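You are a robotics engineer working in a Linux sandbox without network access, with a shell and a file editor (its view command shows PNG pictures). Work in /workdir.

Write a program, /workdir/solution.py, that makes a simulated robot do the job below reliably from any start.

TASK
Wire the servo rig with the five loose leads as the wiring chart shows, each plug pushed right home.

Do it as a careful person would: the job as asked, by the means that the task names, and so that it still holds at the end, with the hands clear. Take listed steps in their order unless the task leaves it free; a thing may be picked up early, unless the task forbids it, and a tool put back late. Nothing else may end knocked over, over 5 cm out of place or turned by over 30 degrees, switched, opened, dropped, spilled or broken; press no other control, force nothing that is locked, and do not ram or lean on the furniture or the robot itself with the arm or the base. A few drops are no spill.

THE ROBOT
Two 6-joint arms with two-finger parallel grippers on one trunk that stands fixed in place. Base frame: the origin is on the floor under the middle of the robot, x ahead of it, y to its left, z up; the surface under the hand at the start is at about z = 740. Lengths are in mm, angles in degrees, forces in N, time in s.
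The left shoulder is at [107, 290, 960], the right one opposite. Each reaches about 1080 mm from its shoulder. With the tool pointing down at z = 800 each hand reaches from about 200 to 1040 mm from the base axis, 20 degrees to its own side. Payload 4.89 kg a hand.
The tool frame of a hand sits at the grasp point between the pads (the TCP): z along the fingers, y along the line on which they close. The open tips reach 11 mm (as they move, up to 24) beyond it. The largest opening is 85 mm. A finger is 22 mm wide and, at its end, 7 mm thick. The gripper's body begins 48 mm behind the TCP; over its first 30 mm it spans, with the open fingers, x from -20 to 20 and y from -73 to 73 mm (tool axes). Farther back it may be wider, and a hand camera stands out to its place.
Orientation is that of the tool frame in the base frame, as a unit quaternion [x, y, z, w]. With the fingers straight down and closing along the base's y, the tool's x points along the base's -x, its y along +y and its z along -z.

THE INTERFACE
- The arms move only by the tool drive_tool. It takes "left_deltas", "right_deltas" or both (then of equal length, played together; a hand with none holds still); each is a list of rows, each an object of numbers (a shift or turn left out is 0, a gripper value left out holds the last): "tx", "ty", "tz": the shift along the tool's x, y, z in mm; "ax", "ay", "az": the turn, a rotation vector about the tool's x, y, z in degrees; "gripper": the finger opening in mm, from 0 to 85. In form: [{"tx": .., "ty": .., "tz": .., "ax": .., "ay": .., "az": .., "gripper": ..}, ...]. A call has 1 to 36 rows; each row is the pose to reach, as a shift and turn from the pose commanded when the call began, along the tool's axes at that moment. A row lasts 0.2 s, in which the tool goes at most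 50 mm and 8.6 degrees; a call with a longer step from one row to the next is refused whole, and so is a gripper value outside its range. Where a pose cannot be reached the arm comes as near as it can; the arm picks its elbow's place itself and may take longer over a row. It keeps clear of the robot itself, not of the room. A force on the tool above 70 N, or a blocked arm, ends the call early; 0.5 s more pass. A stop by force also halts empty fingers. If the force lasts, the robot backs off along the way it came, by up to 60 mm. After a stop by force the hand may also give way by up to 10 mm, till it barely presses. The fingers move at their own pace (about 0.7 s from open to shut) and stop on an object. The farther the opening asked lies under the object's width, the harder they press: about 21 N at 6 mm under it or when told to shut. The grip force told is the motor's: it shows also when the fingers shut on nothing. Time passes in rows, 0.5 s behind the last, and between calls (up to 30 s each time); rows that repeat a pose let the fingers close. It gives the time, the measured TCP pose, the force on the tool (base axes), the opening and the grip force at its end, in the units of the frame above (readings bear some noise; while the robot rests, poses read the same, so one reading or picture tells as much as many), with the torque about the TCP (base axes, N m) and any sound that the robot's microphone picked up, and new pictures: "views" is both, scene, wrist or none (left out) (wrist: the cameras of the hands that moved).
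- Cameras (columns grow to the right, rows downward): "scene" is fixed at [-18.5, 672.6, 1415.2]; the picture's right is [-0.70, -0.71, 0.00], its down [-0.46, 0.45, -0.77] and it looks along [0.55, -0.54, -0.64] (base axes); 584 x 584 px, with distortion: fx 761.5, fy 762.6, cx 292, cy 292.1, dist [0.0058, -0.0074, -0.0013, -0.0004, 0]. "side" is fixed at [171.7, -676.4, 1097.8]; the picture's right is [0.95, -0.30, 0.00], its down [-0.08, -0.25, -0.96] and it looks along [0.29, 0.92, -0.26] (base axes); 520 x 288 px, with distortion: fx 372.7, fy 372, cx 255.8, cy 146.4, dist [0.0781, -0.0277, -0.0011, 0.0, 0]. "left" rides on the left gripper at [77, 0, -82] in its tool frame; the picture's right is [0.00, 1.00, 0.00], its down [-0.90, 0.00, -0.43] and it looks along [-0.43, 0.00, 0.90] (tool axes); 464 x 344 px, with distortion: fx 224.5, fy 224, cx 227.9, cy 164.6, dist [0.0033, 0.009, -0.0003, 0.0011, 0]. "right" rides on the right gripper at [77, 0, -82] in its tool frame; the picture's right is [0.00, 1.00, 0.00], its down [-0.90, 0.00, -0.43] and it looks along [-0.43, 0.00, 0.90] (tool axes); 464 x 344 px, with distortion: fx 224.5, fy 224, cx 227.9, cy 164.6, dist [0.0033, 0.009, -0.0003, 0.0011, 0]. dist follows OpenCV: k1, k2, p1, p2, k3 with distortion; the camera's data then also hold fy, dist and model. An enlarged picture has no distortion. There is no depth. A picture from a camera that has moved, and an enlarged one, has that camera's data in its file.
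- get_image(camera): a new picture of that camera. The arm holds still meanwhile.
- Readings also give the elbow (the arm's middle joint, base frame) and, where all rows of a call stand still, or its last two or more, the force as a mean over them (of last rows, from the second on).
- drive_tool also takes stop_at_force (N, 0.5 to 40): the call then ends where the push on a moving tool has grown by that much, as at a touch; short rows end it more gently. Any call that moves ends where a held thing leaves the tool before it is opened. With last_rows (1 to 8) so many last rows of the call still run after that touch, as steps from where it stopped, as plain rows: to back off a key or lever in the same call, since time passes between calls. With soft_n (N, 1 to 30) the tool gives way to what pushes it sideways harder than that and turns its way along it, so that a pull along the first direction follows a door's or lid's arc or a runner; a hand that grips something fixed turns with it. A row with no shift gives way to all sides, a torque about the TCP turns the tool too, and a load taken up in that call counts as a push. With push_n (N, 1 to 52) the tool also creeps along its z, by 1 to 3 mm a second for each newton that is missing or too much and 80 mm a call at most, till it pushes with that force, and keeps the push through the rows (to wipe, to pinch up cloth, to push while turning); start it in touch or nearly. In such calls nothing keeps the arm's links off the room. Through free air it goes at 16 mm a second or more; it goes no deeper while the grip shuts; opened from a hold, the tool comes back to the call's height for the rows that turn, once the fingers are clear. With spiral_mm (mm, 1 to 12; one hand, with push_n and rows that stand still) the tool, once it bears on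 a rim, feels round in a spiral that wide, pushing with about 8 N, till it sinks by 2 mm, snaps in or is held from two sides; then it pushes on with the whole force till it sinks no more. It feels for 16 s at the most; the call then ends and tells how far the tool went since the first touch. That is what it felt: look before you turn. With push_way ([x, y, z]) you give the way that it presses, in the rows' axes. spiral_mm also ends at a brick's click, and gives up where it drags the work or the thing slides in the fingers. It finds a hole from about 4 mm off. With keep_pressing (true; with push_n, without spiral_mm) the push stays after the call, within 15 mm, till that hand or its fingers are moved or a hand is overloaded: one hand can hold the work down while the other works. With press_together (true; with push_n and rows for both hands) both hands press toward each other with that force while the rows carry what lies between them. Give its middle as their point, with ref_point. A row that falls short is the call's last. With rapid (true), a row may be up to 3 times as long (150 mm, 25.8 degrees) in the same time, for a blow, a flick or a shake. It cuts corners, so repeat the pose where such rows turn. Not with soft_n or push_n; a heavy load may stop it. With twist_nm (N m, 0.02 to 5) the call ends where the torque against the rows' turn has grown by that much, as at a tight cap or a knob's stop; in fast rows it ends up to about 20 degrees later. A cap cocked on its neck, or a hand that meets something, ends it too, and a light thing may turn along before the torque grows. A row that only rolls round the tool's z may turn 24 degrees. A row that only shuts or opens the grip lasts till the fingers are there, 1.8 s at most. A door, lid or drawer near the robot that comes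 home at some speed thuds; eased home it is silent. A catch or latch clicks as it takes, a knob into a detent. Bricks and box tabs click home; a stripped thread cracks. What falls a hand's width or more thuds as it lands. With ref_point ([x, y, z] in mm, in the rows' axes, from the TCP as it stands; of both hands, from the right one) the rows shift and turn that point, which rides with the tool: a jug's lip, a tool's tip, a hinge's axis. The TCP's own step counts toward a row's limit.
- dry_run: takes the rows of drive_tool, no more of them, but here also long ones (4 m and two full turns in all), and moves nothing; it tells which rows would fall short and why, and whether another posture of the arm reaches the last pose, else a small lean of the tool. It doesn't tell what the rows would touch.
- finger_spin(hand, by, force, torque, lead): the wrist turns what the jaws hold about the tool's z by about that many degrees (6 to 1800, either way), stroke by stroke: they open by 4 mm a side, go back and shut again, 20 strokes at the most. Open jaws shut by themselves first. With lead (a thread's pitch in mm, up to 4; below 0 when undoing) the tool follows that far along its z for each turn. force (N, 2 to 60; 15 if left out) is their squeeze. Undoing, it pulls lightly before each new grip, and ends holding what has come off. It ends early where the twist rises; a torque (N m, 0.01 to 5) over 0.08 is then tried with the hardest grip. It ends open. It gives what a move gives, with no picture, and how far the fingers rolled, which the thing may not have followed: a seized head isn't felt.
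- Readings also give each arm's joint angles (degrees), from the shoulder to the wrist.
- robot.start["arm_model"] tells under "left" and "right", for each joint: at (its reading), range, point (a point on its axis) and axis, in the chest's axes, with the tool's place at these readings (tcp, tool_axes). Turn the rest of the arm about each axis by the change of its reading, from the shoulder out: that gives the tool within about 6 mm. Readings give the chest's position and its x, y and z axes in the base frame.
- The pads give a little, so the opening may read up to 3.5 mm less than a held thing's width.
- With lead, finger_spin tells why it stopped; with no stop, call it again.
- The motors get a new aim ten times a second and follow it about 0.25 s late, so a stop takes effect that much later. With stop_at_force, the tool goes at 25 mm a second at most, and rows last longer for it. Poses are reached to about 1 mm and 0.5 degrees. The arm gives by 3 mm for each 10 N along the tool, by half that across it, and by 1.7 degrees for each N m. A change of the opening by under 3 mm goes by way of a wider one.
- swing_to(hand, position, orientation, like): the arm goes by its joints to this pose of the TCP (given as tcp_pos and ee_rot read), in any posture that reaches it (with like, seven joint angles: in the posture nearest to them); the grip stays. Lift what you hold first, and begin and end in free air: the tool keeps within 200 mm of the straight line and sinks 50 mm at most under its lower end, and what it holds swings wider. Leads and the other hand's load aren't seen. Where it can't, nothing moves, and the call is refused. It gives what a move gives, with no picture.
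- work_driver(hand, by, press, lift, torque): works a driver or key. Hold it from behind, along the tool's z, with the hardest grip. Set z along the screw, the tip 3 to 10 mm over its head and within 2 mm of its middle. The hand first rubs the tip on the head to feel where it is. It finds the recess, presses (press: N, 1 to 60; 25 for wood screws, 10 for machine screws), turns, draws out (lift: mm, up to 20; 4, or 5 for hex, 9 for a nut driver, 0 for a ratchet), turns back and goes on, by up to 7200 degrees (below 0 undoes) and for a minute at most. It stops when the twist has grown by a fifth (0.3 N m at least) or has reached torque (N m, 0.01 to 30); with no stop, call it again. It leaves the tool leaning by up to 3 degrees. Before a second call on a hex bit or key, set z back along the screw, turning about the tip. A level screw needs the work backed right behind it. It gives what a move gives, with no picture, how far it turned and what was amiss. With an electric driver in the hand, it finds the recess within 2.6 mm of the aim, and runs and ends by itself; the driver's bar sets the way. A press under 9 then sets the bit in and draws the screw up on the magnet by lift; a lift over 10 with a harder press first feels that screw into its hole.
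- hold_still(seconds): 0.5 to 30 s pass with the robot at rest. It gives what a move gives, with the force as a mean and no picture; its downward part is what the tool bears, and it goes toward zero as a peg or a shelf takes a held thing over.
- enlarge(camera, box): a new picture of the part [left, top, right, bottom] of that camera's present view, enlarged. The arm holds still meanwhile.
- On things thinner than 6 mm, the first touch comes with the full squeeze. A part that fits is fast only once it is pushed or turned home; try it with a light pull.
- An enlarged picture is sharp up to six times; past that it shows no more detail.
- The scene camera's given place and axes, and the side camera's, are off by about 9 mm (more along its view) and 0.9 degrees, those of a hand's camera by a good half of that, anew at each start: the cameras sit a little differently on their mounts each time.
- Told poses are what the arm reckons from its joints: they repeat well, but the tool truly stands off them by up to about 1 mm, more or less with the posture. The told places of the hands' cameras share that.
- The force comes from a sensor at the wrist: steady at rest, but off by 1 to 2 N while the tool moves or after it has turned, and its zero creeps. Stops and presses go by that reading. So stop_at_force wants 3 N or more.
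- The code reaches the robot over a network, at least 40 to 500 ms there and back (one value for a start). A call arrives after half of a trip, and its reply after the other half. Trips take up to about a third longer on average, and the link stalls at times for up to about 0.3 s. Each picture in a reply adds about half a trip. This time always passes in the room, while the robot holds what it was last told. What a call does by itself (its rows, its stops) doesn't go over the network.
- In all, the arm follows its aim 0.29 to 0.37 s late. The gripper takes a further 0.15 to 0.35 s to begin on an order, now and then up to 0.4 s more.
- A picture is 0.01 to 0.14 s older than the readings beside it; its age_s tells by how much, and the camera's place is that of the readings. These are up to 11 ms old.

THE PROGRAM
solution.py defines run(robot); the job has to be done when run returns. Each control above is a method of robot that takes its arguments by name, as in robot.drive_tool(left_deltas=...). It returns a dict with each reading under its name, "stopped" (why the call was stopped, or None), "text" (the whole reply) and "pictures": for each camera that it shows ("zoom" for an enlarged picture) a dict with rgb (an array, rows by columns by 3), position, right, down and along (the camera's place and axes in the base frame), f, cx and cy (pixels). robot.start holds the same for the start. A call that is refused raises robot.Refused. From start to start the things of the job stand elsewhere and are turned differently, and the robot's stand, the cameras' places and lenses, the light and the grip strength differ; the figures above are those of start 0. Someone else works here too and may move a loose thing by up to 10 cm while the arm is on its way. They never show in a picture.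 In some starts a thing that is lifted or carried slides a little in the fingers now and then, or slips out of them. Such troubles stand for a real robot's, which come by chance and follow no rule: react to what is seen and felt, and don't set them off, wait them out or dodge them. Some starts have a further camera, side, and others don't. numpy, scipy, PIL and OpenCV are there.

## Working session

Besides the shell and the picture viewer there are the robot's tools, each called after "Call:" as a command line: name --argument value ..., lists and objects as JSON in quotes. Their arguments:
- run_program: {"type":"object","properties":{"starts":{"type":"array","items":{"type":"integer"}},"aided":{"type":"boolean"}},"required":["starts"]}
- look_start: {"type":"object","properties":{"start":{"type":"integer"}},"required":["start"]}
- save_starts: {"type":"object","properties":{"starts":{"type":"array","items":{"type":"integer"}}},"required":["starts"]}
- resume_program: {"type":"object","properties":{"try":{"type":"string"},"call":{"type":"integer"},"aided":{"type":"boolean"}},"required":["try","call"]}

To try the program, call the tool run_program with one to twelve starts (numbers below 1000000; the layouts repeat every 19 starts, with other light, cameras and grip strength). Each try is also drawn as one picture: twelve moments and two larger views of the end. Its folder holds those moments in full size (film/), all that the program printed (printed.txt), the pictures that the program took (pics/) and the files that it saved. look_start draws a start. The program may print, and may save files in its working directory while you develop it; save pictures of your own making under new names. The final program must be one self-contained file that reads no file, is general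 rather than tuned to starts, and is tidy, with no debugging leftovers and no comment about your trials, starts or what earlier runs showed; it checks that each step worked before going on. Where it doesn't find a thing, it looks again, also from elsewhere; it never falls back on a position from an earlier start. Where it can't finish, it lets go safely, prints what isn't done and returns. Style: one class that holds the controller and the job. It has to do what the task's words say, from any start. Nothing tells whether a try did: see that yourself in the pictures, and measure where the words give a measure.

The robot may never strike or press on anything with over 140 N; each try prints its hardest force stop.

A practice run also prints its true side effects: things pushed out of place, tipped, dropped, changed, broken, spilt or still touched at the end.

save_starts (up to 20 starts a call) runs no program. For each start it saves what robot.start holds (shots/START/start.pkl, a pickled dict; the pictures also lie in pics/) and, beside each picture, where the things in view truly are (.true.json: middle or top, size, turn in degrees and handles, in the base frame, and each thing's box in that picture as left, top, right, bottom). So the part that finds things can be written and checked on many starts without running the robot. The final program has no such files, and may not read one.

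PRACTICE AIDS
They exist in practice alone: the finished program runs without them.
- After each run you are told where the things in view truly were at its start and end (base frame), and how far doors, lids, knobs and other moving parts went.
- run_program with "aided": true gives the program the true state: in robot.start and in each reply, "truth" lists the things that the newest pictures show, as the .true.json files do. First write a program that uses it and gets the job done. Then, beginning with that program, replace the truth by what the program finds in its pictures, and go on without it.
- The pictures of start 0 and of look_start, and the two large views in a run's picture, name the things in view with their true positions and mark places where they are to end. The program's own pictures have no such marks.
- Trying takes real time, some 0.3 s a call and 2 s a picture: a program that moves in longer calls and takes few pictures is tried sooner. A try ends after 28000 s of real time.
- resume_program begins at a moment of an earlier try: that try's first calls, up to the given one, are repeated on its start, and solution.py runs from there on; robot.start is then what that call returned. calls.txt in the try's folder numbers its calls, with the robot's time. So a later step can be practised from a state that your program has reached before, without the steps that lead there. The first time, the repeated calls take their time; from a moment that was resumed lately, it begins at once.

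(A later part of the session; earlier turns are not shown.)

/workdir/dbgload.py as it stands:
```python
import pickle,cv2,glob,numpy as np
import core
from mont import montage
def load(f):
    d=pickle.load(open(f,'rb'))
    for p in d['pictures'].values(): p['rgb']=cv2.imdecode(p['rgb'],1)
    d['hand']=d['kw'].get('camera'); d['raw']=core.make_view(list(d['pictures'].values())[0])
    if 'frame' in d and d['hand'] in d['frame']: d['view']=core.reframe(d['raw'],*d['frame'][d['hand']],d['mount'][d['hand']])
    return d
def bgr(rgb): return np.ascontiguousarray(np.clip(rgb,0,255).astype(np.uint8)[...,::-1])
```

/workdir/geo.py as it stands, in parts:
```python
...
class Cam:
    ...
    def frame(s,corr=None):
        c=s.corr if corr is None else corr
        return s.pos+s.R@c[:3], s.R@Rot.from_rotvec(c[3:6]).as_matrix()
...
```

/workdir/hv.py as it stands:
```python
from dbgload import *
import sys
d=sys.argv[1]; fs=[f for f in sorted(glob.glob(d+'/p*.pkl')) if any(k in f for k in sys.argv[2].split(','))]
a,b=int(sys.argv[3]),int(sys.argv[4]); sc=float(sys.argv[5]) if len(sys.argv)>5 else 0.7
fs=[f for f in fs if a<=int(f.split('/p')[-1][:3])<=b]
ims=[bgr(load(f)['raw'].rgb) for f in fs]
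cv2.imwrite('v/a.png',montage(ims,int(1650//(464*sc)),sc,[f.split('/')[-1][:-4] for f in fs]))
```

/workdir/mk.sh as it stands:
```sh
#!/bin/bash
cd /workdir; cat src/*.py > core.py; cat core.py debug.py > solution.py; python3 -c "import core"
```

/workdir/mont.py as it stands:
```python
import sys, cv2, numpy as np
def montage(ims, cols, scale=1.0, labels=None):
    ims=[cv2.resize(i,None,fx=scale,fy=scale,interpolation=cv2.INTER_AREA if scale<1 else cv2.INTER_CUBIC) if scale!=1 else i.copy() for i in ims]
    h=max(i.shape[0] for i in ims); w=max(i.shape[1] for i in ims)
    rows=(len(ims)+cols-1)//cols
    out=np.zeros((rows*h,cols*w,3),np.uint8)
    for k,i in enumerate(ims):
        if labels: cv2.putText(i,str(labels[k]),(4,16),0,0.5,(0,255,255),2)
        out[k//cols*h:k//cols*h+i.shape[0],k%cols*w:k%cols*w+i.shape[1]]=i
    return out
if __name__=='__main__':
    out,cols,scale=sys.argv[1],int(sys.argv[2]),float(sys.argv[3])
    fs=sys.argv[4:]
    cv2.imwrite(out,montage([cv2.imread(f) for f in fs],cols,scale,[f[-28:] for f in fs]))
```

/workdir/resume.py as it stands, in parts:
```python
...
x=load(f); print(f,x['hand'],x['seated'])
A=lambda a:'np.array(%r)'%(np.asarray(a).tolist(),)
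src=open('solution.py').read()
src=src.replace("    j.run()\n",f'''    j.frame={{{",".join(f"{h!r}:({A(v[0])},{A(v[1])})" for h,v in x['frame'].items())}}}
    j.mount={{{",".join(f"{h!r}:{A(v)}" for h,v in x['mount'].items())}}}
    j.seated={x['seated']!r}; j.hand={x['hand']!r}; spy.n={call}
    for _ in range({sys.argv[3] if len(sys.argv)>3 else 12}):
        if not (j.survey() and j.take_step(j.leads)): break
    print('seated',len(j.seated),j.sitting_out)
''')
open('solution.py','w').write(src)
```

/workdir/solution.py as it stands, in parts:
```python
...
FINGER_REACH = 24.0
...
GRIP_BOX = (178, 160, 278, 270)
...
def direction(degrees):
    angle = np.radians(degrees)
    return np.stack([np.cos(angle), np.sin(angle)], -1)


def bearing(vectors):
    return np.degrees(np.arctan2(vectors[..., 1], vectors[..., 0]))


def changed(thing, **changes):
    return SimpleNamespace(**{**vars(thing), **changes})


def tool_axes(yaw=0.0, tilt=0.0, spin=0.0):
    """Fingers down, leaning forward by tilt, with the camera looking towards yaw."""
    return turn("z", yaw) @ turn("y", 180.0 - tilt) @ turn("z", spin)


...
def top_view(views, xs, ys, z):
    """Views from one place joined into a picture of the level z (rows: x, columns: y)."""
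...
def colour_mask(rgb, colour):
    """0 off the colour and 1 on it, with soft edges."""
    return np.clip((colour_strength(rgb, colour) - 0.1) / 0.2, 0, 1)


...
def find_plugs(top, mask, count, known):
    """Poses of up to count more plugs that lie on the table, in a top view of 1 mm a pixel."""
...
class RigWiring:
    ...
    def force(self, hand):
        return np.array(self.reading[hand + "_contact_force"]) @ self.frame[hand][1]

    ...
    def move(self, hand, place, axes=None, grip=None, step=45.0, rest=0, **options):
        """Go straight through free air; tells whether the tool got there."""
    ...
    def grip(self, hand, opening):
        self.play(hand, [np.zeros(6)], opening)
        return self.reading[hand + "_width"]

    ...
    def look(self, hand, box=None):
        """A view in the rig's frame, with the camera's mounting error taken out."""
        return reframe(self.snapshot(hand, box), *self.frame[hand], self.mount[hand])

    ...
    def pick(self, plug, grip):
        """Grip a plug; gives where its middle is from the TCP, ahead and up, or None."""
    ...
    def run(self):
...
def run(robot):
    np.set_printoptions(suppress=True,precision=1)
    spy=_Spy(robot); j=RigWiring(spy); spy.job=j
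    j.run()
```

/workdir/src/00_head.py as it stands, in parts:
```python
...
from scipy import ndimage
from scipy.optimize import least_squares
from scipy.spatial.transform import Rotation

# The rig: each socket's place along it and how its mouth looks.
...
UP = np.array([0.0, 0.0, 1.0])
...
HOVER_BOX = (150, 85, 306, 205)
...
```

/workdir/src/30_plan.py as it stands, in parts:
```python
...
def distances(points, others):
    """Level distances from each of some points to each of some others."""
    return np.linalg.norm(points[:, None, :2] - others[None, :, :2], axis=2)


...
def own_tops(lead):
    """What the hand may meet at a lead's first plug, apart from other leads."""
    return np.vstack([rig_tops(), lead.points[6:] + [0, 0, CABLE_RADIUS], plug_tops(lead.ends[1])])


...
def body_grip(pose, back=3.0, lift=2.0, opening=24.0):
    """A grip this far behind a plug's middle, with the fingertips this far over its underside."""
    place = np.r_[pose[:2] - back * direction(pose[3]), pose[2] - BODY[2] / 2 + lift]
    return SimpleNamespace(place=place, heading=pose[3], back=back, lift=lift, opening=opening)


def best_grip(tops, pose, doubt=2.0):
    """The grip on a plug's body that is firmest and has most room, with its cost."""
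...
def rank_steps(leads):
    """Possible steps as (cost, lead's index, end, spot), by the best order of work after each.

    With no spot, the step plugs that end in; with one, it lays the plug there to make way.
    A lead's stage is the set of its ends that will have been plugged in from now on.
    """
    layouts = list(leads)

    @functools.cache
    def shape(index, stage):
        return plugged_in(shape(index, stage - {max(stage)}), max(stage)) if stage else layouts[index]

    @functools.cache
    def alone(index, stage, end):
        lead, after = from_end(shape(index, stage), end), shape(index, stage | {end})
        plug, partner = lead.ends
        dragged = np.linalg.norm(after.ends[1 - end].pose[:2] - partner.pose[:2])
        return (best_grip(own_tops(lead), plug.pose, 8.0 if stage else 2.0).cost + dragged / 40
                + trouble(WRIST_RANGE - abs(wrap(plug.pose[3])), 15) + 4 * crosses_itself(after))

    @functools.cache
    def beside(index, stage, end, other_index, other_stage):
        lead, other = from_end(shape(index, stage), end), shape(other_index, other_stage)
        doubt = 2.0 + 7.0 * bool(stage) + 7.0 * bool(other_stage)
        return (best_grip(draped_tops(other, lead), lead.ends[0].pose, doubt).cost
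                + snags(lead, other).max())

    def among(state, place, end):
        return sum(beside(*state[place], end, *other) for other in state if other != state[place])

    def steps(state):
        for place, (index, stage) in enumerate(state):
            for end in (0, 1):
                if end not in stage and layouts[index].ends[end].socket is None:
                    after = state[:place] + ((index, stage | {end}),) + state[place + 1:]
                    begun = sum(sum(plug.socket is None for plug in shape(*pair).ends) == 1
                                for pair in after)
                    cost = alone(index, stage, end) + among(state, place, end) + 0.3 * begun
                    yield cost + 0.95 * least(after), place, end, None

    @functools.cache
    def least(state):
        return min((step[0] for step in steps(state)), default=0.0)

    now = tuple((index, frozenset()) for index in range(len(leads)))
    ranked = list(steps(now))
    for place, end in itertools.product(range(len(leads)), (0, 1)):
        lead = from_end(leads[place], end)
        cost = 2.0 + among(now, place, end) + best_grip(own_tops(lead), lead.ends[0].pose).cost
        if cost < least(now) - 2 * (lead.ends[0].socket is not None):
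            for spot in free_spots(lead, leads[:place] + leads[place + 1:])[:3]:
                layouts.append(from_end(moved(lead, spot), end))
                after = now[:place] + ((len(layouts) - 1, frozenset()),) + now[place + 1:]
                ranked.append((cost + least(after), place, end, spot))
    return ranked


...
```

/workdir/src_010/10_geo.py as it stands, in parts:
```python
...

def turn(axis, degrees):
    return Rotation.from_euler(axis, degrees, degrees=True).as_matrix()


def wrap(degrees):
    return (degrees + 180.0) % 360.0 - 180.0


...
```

```bash
cd /workdir; ls runs/010_start16 | grep -E "p(3[6-9]|4[0-9])" | tr '\n' ' '; grep -nE " 7[4-7][0-9]\.[0-9]" runs/010_start16/calls.txt | cut -c1-120 | head -30; head -3 runs/010_start16/calls.txt | cut -c1-200
```

```text
p360_hover.pkl p374_survey.pkl p375_survey.pkl p377_survey.pkl p378_survey.pkl p380_survey.pkl p381_survey.pkl p383_survey.pkl p384_survey.pkl p386_hover.pkl p393_draw_out.pkl p397_survey.pkl p398_survey.pkl p400_survey.pkl p401_survey.pkl p403_survey.pkl p404_survey.pkl p406_survey.pkl p407_survey.pkl p409_hover.pkl p417_draw_out.pkl p421_survey.pkl p422_survey.pkl p424_survey.pkl p425_survey.pkl p427_survey.pkl p428_survey.pkl p430_survey.pkl p431_survey.pkl p433_hover.pkl p437_seen_in_hand.pkl p442_seen_in_hand.pkl p455_survey.pkl p456_survey.pkl p458_survey.pkl p459_survey.pkl p461_survey.pkl p462_survey.pkl p464_survey.pkl p465_survey.pkl p467_hover.pkl p471_seen_in_hand.pkl p477_seen_in_hand.pkl p484_check_socket.pkl p486_survey.pkl p487_survey.pkl p489_survey.pkl p490_survey.pkl p492_survey.pkl p493_survey.pkl p495_survey.pkl p496_survey.pkl p498_hover.pkl 423:423 742.2 s drive_tool
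424:424 742.4 s enlarge
425:425 742.6 s enlarge
426:426 749.1 s drive_tool
427:427 749.3 s enlarge
428:428 749.5 s enlarge
429:429 756.9 s drive_tool
430:430 757.0 s enlarge
431:431 757.3 s enlarge
432:432 765.0 s drive_tool
433:433 765.1 s enlarge
434:434 766.8 s drive_tool
435:435 769.0 s drive_tool
436:436 770.6 s drive_tool
437:437 770.8 s enlarge
438:438 772.4 s drive_tool
439:439 773.6 s drive_tool
440:440 775.5 s drive_tool
441:441 777.1 s drive_tool
442:442 777.2 s enlarge
443:443 779.6 s drive_tool
1 3.0 s drive_tool
2 4.8 s drive_tool
3 5.0 s enlarge
```

```bash
cd /workdir && python3 - <<'E'
import re
s=open('src/00_head.py').read()
s=s.replace("from scipy.optimize import least_squares\n","from scipy.optimize import least_squares\nfrom scipy.spatial.distance import cdist\n")
open('src/00_head.py','w').write(s)
s=open('src/10_geo.py').read()
s=s.replace('''def turn(axis, degrees):
    return Rotation.from_euler(axis, degrees, degrees=True).as_matrix()
''','''def turn(axis, degrees):
    return cv2.Rodrigues(np.radians(degrees) * np.eye(3)["xyz".index(axis)])[0]
''')
open('src/10_geo.py','w').write(s)
s=open('src/30_plan.py').read()
s=s.replace("return np.linalg.norm(points[:, None, :2] - others[None, :, :2], axis=2)","return cdist(points[:, :2], others[:, :2])")
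s=s.replace('''        doubt = 2.0 + 7.0 * bool(stage) + 7.0 * bool(other_stage)
''','''        if distances(lead.points, other.points).min() > 100:
            return 0.0
        doubt = 2.0 + foreseen(index, stage) + foreseen(other_index, other_stage)
''')
s=s.replace('''    @functools.cache
    def alone(index, stage, end):''','''    def foreseen(index, stage):
        return 7.0 if stage else 2.0 * (index >= len(leads))

    @functools.cache
    def alone(index, stage, end):''')
s=s.replace("plug.pose, 8.0 if stage else 2.0).cost + dragged / 40","plug.pose, 2.0 + foreseen(index, stage)).cost + dragged / 40")
s=s.replace('''    def among(state, place, end):''','''    @functools.cache
    def half_done(index, stage):
        return sum(plug.socket is None for plug in shape(index, stage).ends) == 1

    def among(state, place, end):''')
s=s.replace('''                    begun = sum(sum(plug.socket is None for plug in shape(*pair).ends) == 1
                                for pair in after)
''','''                    begun = sum(half_done(*pair) for pair in after)
''')
s=s.replace('''        cost = 2.0 + among(now, place, end) + best_grip(own_tops(lead), lead.ends[0].pose).cost
        if cost < least(now) - 2 * (lead.ends[0].socket is not None):''','''        cost = ((4.0 if lead.ends[0].socket else 2.5) + among(now, place, end)
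                + best_grip(own_tops(lead), lead.ends[0].pose).cost)
        if cost + 0.4 * len(ranked_now) < least(now):''').replace("    ranked = list(steps(now))\n","    ranked = list(steps(now))\n    ranked_now = list(ranked)\n")
open('src/30_plan.py','w').write(s)
E
./mk.sh; python3 - <<'E'
from dbgload import *
x=load('runs/010_start16/p437_seen_in_hand.pkl')
A=lambda a:'np.array(%r)'%(np.asarray(a).tolist(),)
src=open('solution.py').read()
src=src.replace("    j.run()\n",f'''    j.frame={{{",".join(f"{h!r}:({A(v[0])},{A(v[1])})" for h,v in x['frame'].items())}}}
    j.mount={{{",".join(f"{h!r}:{A(v)}" for h,v in x['mount'].items())}}}
    j.hand=h='right'; spy.n=436
    def report():
        p,ax=j.pose(h); j.move(h,(p[0],p[1],121),ax,step=20)
        j.look(h,HOVER_BOX)
        T=[t for t in j.reading['truth'] if t['name']=='blue plug' and t['centre'][2]<765]
        print([(t['centre'],t['yaw'],t['tilt'],t['foot_top_z']) for t in T],j.heard)
        t=T[0]; o,a=j.frame[h]
        return np.r_[((np.array(t['centre'])-o)@a)[:2],7,wrap(t['yaw']%180-90),0],t['foot_top_z'][1]>755.4
    for height in (20,30,40,50):
        p,ax=j.pose(h); j.move(h,p+height*UP,ax,step=10,rest=1); j.grip(h,30)
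        pose,rolled=report()
        if not rolled: break
        print(j.pick(SimpleNamespace(colour='blue',pose=pose),body_grip(pose,opening=28)))
''')
open('solution.py','w').write(src)
E
```

```text
(no output)
```

Call:
resume_program --try "010_start16" --call 436 --aided true

```text
start 16: the program ran to its end; ended at 826 s after 38 calls; force stops 0; side effects: sv bus1 lead b is still touched; picture: runs/013_start16/film.png
truly, at the start (base frame, mm): yellow lead middle [348.0, 106.0, 744.0]; yellow plug middle [448.0, 182.0, 747.0], turned -85.0 degrees; yellow plug middle [458.0, 72.0, 747.0], turned -85.0 degrees; red lead middle [356.0, 362.0, 743.0]; red plug middle [449.0, 399.0, 747.0], turned -89.0 degrees; red plug middle [451.0, 329.0, 747.0], turned -89.0 degrees; blue lead middle [252.0, 128.0, 743.0]; blue plug middle [340.0, 174.0, 747.0], turned -83.0 degrees; blue plug middle [349.0, 105.0, 747.0], turned -83.0 degrees; blue lead middle [231.0, -103.0, 743.0]; blue plug middle [298.0, -30.0, 747.0], turned -63.0 degrees; blue plug middle [330.0, -93.0, 747.0], turned -63.0 degrees; blue lead middle [244.0, -221.0, 743.0]; blue plug middle [334.0, -179.0, 747.0], turned -85.0 degrees; blue plug middle [340.0, -248.0, 747.0], turned -85.0 degrees; rig stop button middle [548.0, 385.0, 813.0], slid to -0.0 (shut 0.0, open 5.0)
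truly, at the end (base frame, mm): yellow lead middle [401.0, 274.0, 753.0]; yellow plug middle [497.0, 385.0, 770.0], turned -90.0 degrees; yellow plug middle [497.0, 180.0, 770.0], turned -90.0 degrees; red lead middle [436.0, 201.0, 765.0]; red plug middle [497.0, 285.0, 770.0], turned -90.0 degrees; red plug middle [497.0, 135.0, 770.0], turned -90.0 degrees; blue lead middle [367.0, 32.0, 760.0]; blue plug middle [496.0, 90.0, 770.0], turned -90.0 degrees; blue plug middle [321.0, -60.0, 751.0], turned -45.0 degrees; blue lead middle [405.0, -94.0, 755.0]; blue plug middle [496.0, -54.0, 770.0], turned -90.0 degrees; blue plug middle [496.0, -136.0, 770.0], turned -90.0 degrees; blue lead middle [405.0, -215.0, 755.0]; blue plug middle [496.0, -174.0, 770.0], turned -90.0 degrees; blue plug middle [496.0, -256.0, 770.0], turned -90.0 degrees; rig stop button middle [548.0, 385.0, 813.0], slid to -0.0 (shut 0.0, open 5.0)
truly, parts that move: rig stop button slides from 0 (shut) to 5 (open) mm: -0 at the start, -0 to -0 on the way, -0 at the end
[([330.0, -9.0, 749.0], -94.0, 92, [740.0, 759.0])] 
  hover [  2.6  -0.3   0.  -15.8   0. ] 0.99
  down [-0.1 -0.1  0.6] [ 0.1 -0.3  0.1]
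  width 14.1
[  3.1   0.  -19.7]
[([320.0, -23.0, 750.0], -99.0, 94, [739.0, 760.0])] 
  hover [  3.1  -0.3   0.  -22.1   0. ] 0.99
  down [-0.1  0.1  0.1] [-0.1  0.1  0.7]
  width 14.4
[  3.1   0.  -19.3]
[([318.0, -38.0, 752.0], -56.0, 106, [737.0, 766.0])] 
  hover [  2.8   1.6   0.  -66.    0. ] 1.0
  down [0.1 0.2 0.7] [-0.2 -0.7  0.1]
  width 14.1
[  3.1   0.  -18.6]
[([319.0, -60.0, 752.0], -76.0, 106, [737.0, 767.0])] 
  hover [  3.1   0.4   0.  -57.2   0. ] 1.0
  down [-0.2 -0.8 -0.1] [0.3 0.  0.1]
  width 14.1
[  2.6   0.  -18.9]
```

```bash
cd /workdir && python3 hv.py runs/013_start16 report,hover 430 500 0.85
```

```text
(no output)
```

View /workdir/v/a.png

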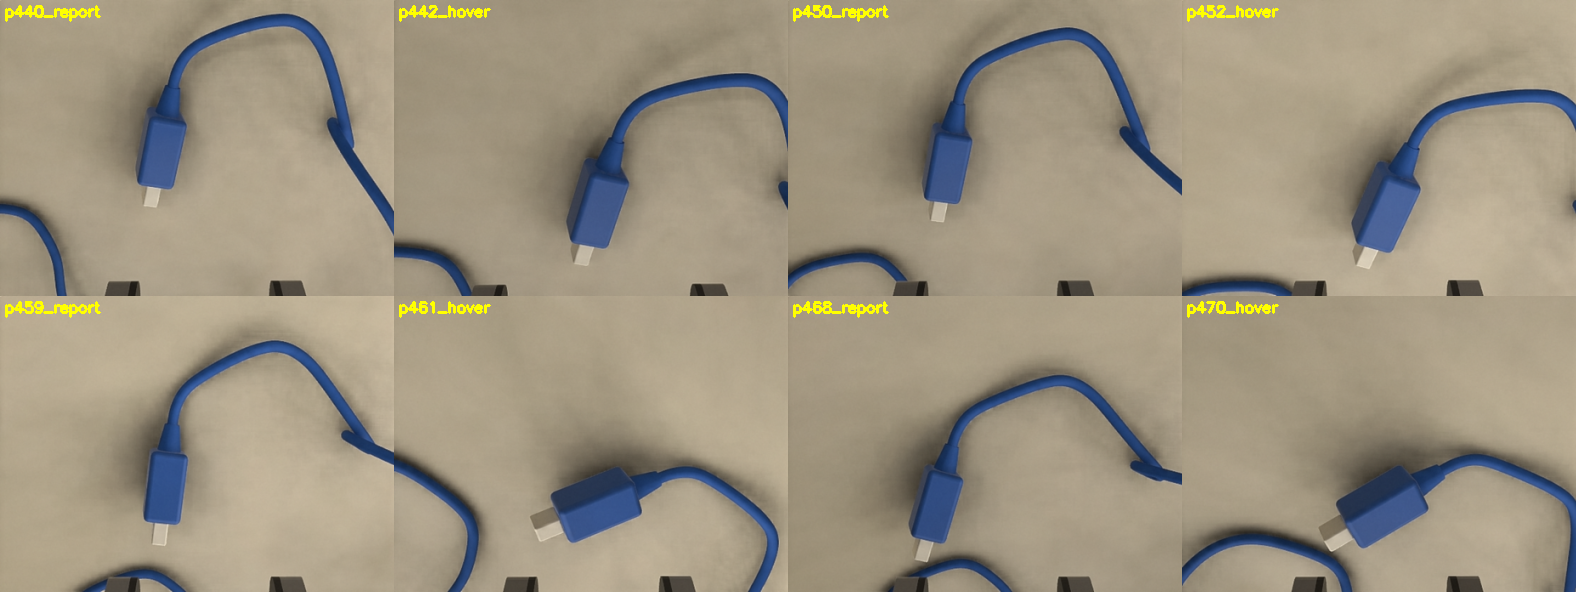

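```bash
cd /workdir && ./mk.sh && cat > mkroll.py <<'E'
from dbgload import *
import sys
x=load('runs/010_start16/p437_seen_in_hand.pkl')
A=lambda a:'np.array(%r)'%(np.asarray(a).tolist(),)
src=open('solution.py').read()
src=src.replace("    j.run()\n",f'''    j.frame={{{",".join(f"{h!r}:({A(v[0])},{A(v[1])})" for h,v in x['frame'].items())}}}
    j.mount={{{",".join(f"{h!r}:{A(v)}" for h,v in x['mount'].items())}}}
    j.hand=h='right'; spy.n=436
    def report():
        p,ax=j.pose(h); j.move(h,(p[0],p[1],121),ax,step=20)
        j.move(h,(-185,-47,160),tool_axes(),grip=60)
        v=j.look(h,HOVER_BOX)
        T=[t for t in j.reading['truth'] if t['name']=='blue plug' and t['centre'][2]<765]
        print([(t['centre'],t['yaw'],t['tilt'],t['foot_top_z']) for t in T],j.heard)
        top=top_view([changed(v,rgb=v.rgb)],np.arange(-280.,-80),np.arange(-160.,60),4.0)
        return find_plugs(top,colour_mask(top.rgb,'blue'),1,[])[0]
    for sign in {sys.argv[1]}:
        p,ax=j.pose(h); heading=bearing(-ax[:,0])
        boot=np.r_[p[:2]-22*direction(heading),8.0]
        def lean(point,heading,roll):
            axes=turn('z',heading)@turn('x',roll)@tool_axes()
            return point-(FINGER_REACH-2.5)*axes[:,2],axes
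        j.grip(h,24)
        j.move(h,*lean(boot+2*UP,heading,0),step=8)
        j.move(h,*lean(boot+UP,heading,-20*sign),grip=13,rest=2,stop_at_force=10)
        print('force',j.force(h),j.pose(h)[0]-lean(boot+UP,heading,-20*sign)[0],'width',j.grip(h,0))
        j.move(h,*lean(boot+30*UP,heading,-20*sign),step=10)
        j.move(h,*lean(boot+30*UP,heading,50*sign),step=10)
        j.look(h,GRIP_BOX)
        j.move(h,*lean(boot+8*UP,heading,50*sign),step=4,stop_at_force=6)
        print('force',j.force(h),j.reading['stopped'])
        j.grip(h,14); j.look(h,GRIP_BOX)
        j.move(h,j.pose(h)[0]-40*j.pose(h)[1][:,2],step=10)
        pose=report()
        print(pose,j.pick(SimpleNamespace(colour='blue',pose=pose),body_grip(pose,opening=28)))
        if j.reading['right_width']>15: break
''')
open('solution.py','w').write(src)
E
python3 mkroll.py "(1,-1,1,-1)"
```

```text
(no output)
```

Call:
resume_program --try "010_start16" --call 436 --aided true

```text
start 16: the program ran to its end; ended at 878 s after 76 calls; force stops 0; side effects: sv bus1 lead b is still touched; picture: runs/014_start16/film.png
truly, at the start (base frame, mm): yellow lead middle [348.0, 106.0, 744.0]; yellow plug middle [448.0, 182.0, 747.0], turned -85.0 degrees; yellow plug middle [458.0, 72.0, 747.0], turned -85.0 degrees; red lead middle [356.0, 362.0, 743.0]; red plug middle [449.0, 399.0, 747.0], turned -89.0 degrees; red plug middle [451.0, 329.0, 747.0], turned -89.0 degrees; blue lead middle [252.0, 128.0, 743.0]; blue plug middle [340.0, 174.0, 747.0], turned -83.0 degrees; blue plug middle [349.0, 105.0, 747.0], turned -83.0 degrees; blue lead middle [231.0, -103.0, 743.0]; blue plug middle [298.0, -30.0, 747.0], turned -63.0 degrees; blue plug middle [330.0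, -93.0, 747.0], turned -63.0 degrees; blue lead middle [244.0, -221.0, 743.0]; blue plug middle [334.0, -179.0, 747.0], turned -85.0 degrees; blue plug middle [340.0, -248.0, 747.0], turned -85.0 degrees; rig stop button middle [548.0, 385.0, 813.0], slid to -0.0 (shut 0.0, open 5.0)
truly, at the end (base frame, mm): yellow lead middle [401.0, 274.0, 753.0]; yellow plug middle [497.0, 385.0, 770.0], turned -90.0 degrees; yellow plug middle [497.0, 180.0, 770.0], turned -90.0 degrees; red lead middle [436.0, 201.0, 765.0]; red plug middle [497.0, 285.0, 770.0], turned -90.0 degrees; red plug middle [497.0, 135.0, 770.0], turned -90.0 degrees; blue lead middle [358.0, 54.0, 760.0]; blue plug middle [496.0, 90.0, 770.0], turned -90.0 degrees; blue plug middle [318.0, -17.0, 751.0], turned -32.0 degrees; blue lead middle [405.0, -94.0, 755.0]; blue plug middle [496.0, -54.0, 770.0], turned -90.0 degrees; blue plug middle [496.0, -136.0, 770.0], turned -90.0 degrees; blue lead middle [405.0, -215.0, 755.0]; blue plug middle [496.0, -174.0, 770.0], turned -90.0 degrees; blue plug middle [496.0, -256.0, 770.0], turned -90.0 degrees; rig stop button middle [548.0, 385.0, 813.0], slid to -0.0 (shut 0.0, open 5.0)
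truly, parts that move: rig stop button slides from 0 (shut) to 5 (open) mm: -0 at the start, -0 to -0 on the way, -0 at the end
force [-0.8  0.3  0.7] [ 0.4 -0.7  0.9] width 14.1
force [-0.7 -0.  -0.1] None
[([340.0, 7.0, 748.0], -93.0, 90, [740.0, 756.0])] 
  hover [-0.2  0.2  0.  -0.9  0. ] 0.95
  down [-0.   0.1  0.3] [ 0.1 -0.4  0.2]
  width 14.1
[-168.4  -42.5    7.    -2.5    0. ] [  3.    0.  -19.2]
force [ 0.1 -0.8  2.3] [ 0.5 -0.1  0.9] width 14.4
force [-0.5 -0.7  0.3] None
[([325.0, -11.0, 751.0], -31.0, 105, [737.0, 765.0])] 
  hover [ 1.  -0.9  0.  -2.1  0. ] 0.98
  down [-0.   0.2 -0.3] [-0.7  0.4  0. ]
  width 14.1
[-182.3  -61.8    7.   -25.     0. ] [  3.2   0.  -18.7]
force [-1.2  0.3  0.5] [0.  0.4 0.5] width 14.1
force [-0.2  0.5  0.1] None
[([329.0, -8.0, 751.0], -42.0, 102, [738.0, 764.0])] 
  hover [ 0.9 -0.5  0.  -0.7  0. ] 0.99
  down [-0.4 -0.2  0.6] [0.3 0.6 0.3]
  width 14.1
[-178.8  -58.     7.   -19.6    0. ] [  3.2   0.  -19.7]
force [0.5 0.  1.8] [ 0.3 -0.   1.3] width 14.1
force [-0.2  0.4  0.9] None
[([317.0, -18.0, 752.0], -45.0, 105, [737.0, 766.0])] 
  hover [ 1.1 -1.   0.  -1.7  0. ] 0.99
  down [-0.1  0.3 -0.4] [ 0.2 -0.1 -0.1]
  width 14.1
[-190.1  -68.4    7.   -29.4    0. ] [  3.2   0.  -18.6]
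```

```bash
cd /workdir && python3 hv.py runs/014_start16 report,run 430 480 0.58
```

```text
(no output)
```

View /workdir/v/a.png

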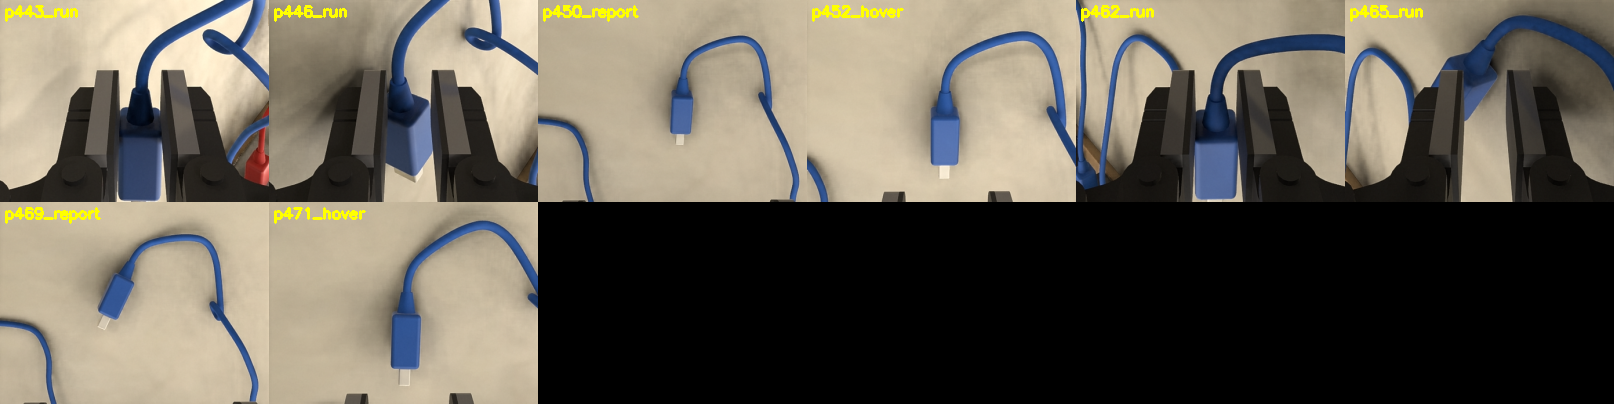

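```bash
cd /workdir && python3 - <<'E'
from dbgload import *
fs=['runs/010_start16/p437_seen_in_hand.pkl','runs/014_start16/p443_run.pkl','runs/014_start16/p446_run.pkl','runs/014_start16/p462_run.pkl']
ims=[]
for f in fs:
    x=load(f); ims.append(bgr(x['raw'].rgb))
    print(x['reading']['right_tcp_pos'],x['reading']['right_width'],[(t['centre'],t['yaw'],t['tilt']) for t in x['truth'] if t['name']=='blue plug' and t['centre'][0]<400])
cv2.imwrite('v/a.png',montage(ims,4,0.9))
E
```

```text
[341.7, 4.7, 765.9] 14.1 [([342.0, 5.0, 749.0], -13.0, 95)]
[316.9, -8.6, 792.5] 14.1 [([340.0, 4.0, 779.0], 73.0, 94)]
[317.4, -8.8, 769.3] 14.1 [([340.0, 10.0, 749.0], -91.0, 90)]
[317.6, 25.7, 792.7] 14.1 [([339.0, 8.0, 778.0], -93.0, 91)]
```

View /workdir/v/a.png

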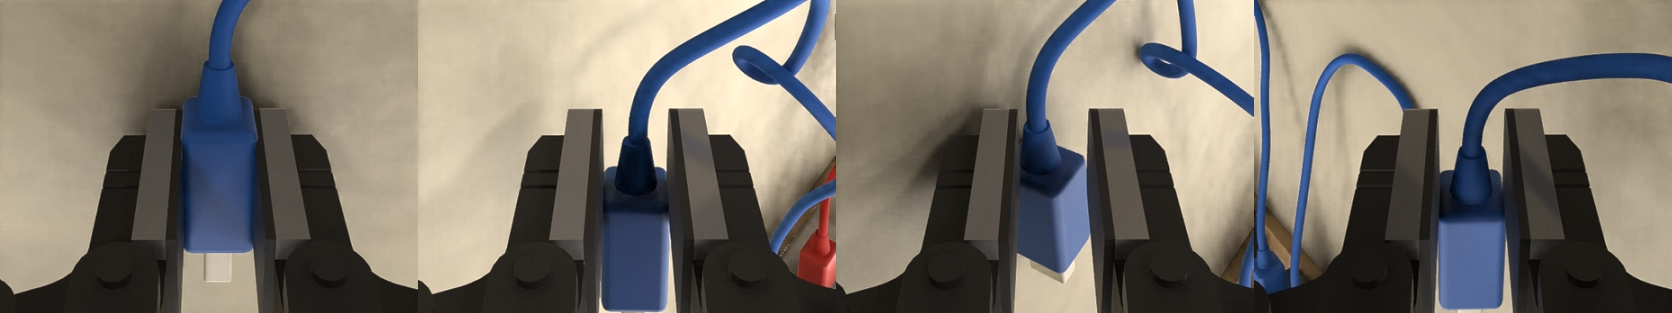

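```bash
cd /workdir && ./mk.sh && sed -i 's/p\[:2\]-22\*direction/p[:2]-27*direction/' mkroll.py && python3 mkroll.py "(1,-1,1,-1)"
```

```text
(no output)
```

Call:
resume_program --try "010_start16" --call 436 --aided true

```text
start 16: the program ran to its end; ended at 877 s after 76 calls; force stops 0; side effects: sv bus1 lead b is still touched; picture: runs/015_start16/film.png
truly, at the start (base frame, mm): yellow lead middle [348.0, 106.0, 744.0]; yellow plug middle [448.0, 182.0, 747.0], turned -85.0 degrees; yellow plug middle [458.0, 72.0, 747.0], turned -85.0 degrees; red lead middle [356.0, 362.0, 743.0]; red plug middle [449.0, 399.0, 747.0], turned -89.0 degrees; red plug middle [451.0, 329.0, 747.0], turned -89.0 degrees; blue lead middle [252.0, 128.0, 743.0]; blue plug middle [340.0, 174.0, 747.0], turned -83.0 degrees; blue plug middle [349.0, 105.0, 747.0], turned -83.0 degrees; blue lead middle [231.0, -103.0, 743.0]; blue plug middle [298.0, -30.0, 747.0], turned -63.0 degrees; blue plug middle [330.0, -93.0, 747.0], turned -63.0 degrees; blue lead middle [244.0, -221.0, 743.0]; blue plug middle [334.0, -179.0, 747.0], turned -85.0 degrees; blue plug middle [340.0, -248.0, 747.0], turned -85.0 degrees; rig stop button middle [548.0, 385.0, 813.0], slid to -0.0 (shut 0.0, open 5.0)
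truly, at the end (base frame, mm): yellow lead middle [401.0, 274.0, 753.0]; yellow plug middle [497.0, 385.0, 770.0], turned -90.0 degrees; yellow plug middle [497.0, 180.0, 770.0], turned -90.0 degrees; red lead middle [436.0, 201.0, 765.0]; red plug middle [497.0, 285.0, 770.0], turned -90.0 degrees; red plug middle [497.0, 135.0, 770.0], turned -90.0 degrees; blue lead middle [362.0, 43.0, 759.0]; blue plug middle [496.0, 90.0, 770.0], turned -90.0 degrees; blue plug middle [331.0, -11.0, 750.0], turned 90.0 degrees; blue lead middle [405.0, -94.0, 755.0]; blue plug middle [496.0, -54.0, 770.0], turned -90.0 degrees; blue plug middle [496.0, -136.0, 770.0], turned -90.0 degrees; blue lead middle [405.0, -215.0, 755.0]; blue plug middle [496.0, -174.0, 770.0], turned -90.0 degrees; blue plug middle [496.0, -256.0, 770.0], turned -90.0 degrees; rig stop button middle [548.0, 385.0, 813.0], slid to -0.0 (shut 0.0, open 5.0)
truly, parts that move: rig stop button slides from 0 (shut) to 5 (open) mm: -0 at the start, -0 to -0 on the way, -0 at the end
force [-0.8  0.2  1.2] [ 0.6 -0.6  0.6] width 8.3
force [-0.7 -0.1 -0.4] None
[([339.0, 6.0, 748.0], -66.0, 90, [740.0, 756.0])] 
  hover [ 0.2  0.2  0.  -0.4  0. ] 0.98
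  down [-0.2 -0.  -0.2] [ 0.3 -0.3  0. ]
  width 14.1
[-169.7  -43.9    7.    -2.2    0. ] [  3.2   0.  -18.8]
force [ 0.1 -0.1 -0.3] [0.5 0.3 0.3] width 8.0
force [-0.4 -0.3  0.6] None
[([329.0, -14.0, 749.0], -105.0, 90, [740.0, 759.0])] 
  hover [ 0.3  0.1  0.  -0.   0. ] 0.99
  down [0.  0.5 0.5] [ 0.1  0.2 -0.2]
  width 14.1
[-179.6  -64.5    7.   -14.     0. ] [  3.1   0.  -19.4]
force [-1.3  0.3  0.8] [-0.4  0.2  0.5] width 7.7
force [ 0.1  0.3 -0.1] None
[([330.0, -4.0, 748.0], 78.0, 90, [740.0, 756.0])] 
  hover [ 0. -0.  0.  0.  0.] 0.94
  down [ 0.2 -0.1 -0.2] [ 0.1  0.6 -0.1]
  width 14.1
[-177.8  -53.5    7.    -2.3    0. ] [  2.8   0.  -18.8]
force [-0.2 -0.8 -0.7] [ 0.5  0.2 -0.2] width 8.0
force [-0.2  0.1  0.3] None
[([331.0, -11.0, 749.0], -93.0, 90, [740.0, 759.0])] 
  hover [ 0.1  0.1  0.  -0.3  0. ] 0.99
  down [ 0.5 -0.  -0.3] [-0.1  0.1  0.3]
  width 14.1
[-177.2  -60.9    7.    -1.8    0. ] [  2.5   0.  -18.7]
```

```bash
cd /workdir && python3 hv.py runs/015_start16 report,run 430 520 0.58
```

```text
(no output)
```

View /workdir/v/a.png

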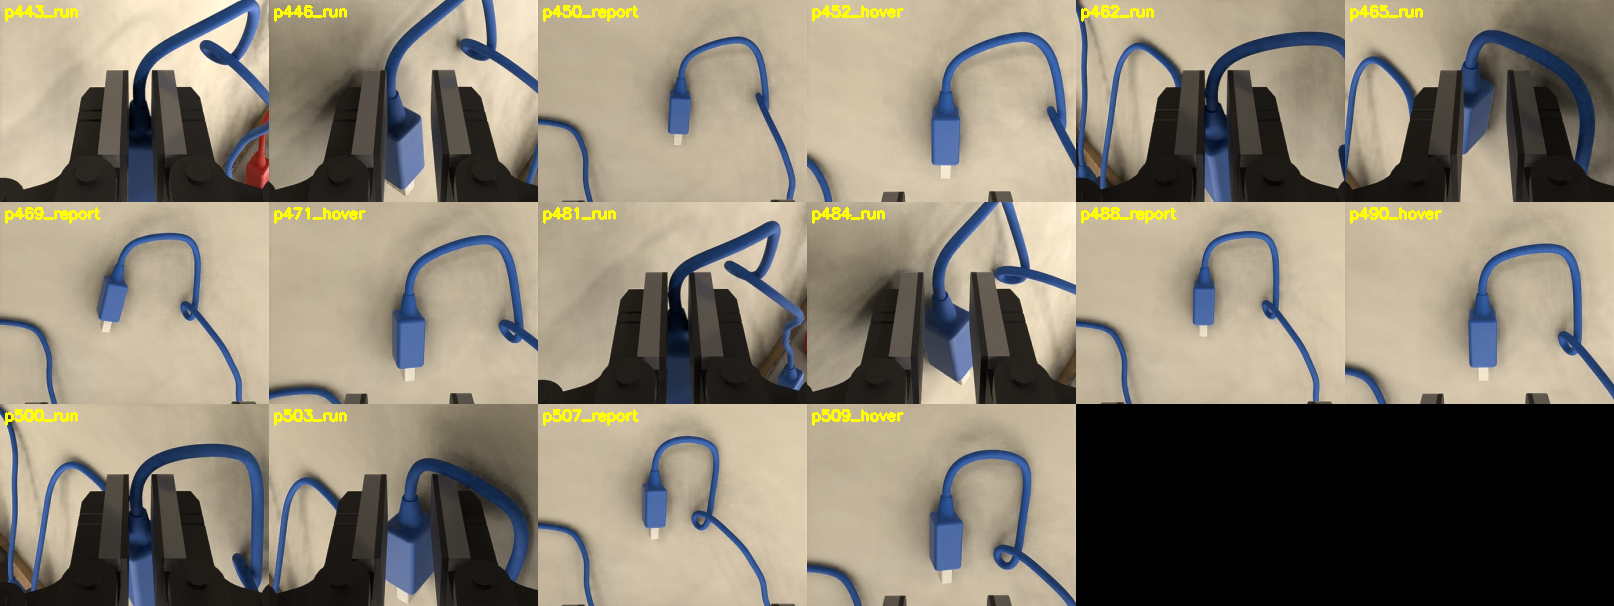

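```bash
cd /workdir && ./mk.sh && sed -i 's/50\*sign/56*sign/g; s/boot+8\*UP/boot+12*UP/' mkroll.py && python3 mkroll.py "(-1,-1,-1,-1)"
```

```text
(no output)
```

Call:
resume_program --try "010_start16" --call 436 --aided true

```text
start 16: the program ran to its end; ended at 825 s after 38 calls; force stops 0; side effects: sv bus1 lead b is still touched; picture: runs/016_start16/film.png
truly, at the start (base frame, mm): yellow lead middle [348.0, 106.0, 744.0]; yellow plug middle [448.0, 182.0, 747.0], turned -85.0 degrees; yellow plug middle [458.0, 72.0, 747.0], turned -85.0 degrees; red lead middle [356.0, 362.0, 743.0]; red plug middle [449.0, 399.0, 747.0], turned -89.0 degrees; red plug middle [451.0, 329.0, 747.0], turned -89.0 degrees; blue lead middle [252.0, 128.0, 743.0]; blue plug middle [340.0, 174.0, 747.0], turned -83.0 degrees; blue plug middle [349.0, 105.0, 747.0], turned -83.0 degrees; blue lead middle [231.0, -103.0, 743.0]; blue plug middle [298.0, -30.0, 747.0], turned -63.0 degrees; blue plug middle [330.0, -93.0, 747.0], turned -63.0 degrees; blue lead middle [244.0, -221.0, 743.0]; blue plug middle [334.0, -179.0, 747.0], turned -85.0 degrees; blue plug middle [340.0, -248.0, 747.0], turned -85.0 degrees; rig stop button middle [548.0, 385.0, 813.0], slid to -0.0 (shut 0.0, open 5.0)
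truly, at the end (base frame, mm): yellow lead middle [401.0, 274.0, 753.0]; yellow plug middle [497.0, 385.0, 770.0], turned -90.0 degrees; yellow plug middle [497.0, 180.0, 770.0], turned -90.0 degrees; red lead middle [436.0, 201.0, 765.0]; red plug middle [497.0, 285.0, 770.0], turned -90.0 degrees; red plug middle [497.0, 135.0, 770.0], turned -90.0 degrees; blue lead middle [364.0, 39.0, 759.0]; blue plug middle [496.0, 90.0, 770.0], turned -90.0 degrees; blue plug middle [325.0, -32.0, 751.0], turned -115.0 degrees; blue lead middle [405.0, -94.0, 755.0]; blue plug middle [496.0, -54.0, 770.0], turned -90.0 degrees; blue plug middle [496.0, -136.0, 770.0], turned -90.0 degrees; blue lead middle [405.0, -215.0, 755.0]; blue plug middle [496.0, -174.0, 770.0], turned -90.0 degrees; blue plug middle [496.0, -256.0, 770.0], turned -90.0 degrees; rig stop button middle [548.0, 385.0, 813.0], slid to -0.0 (shut 0.0, open 5.0)
truly, parts that move: rig stop button slides from 0 (shut) to 5 (open) mm: -0 at the start, -0 to -0 on the way, -0 at the end
force [ 0.4 -0.5  0.2] [ 0.2 -0.3  0.4] width 8.3
force [-0.5 -0.3  0. ] None
[([328.0, -20.0, 753.0], -76.0, 104, [738.0, 768.0])] 
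  hover [0.9 0.1 0.  1.  0. ] 1.0
  down [-0.6 -0.2  0.2] [ 0.6 -0.6  0.4]
  width 14.1
[-178.7  -70.7    7.   -20.8    0. ] [  2.7   0.  -19. ]
force [ 0.3 -0.2 -0.2] [ 0.4 -0.1 -0.2] width 8.3
force [-0.6 -0.2  0.3] None
[([325.0, -32.0, 751.0], -115.0, 90, [740.0, 761.0])] 
  hover [ 0.4 -0.   0.   0.1  0. ] 1.0
  down [-0.2 -0.1  0.1] [0. 0. 0.]
  width 21.1
[-183.   -82.9    7.   -25.2    0. ] None
```

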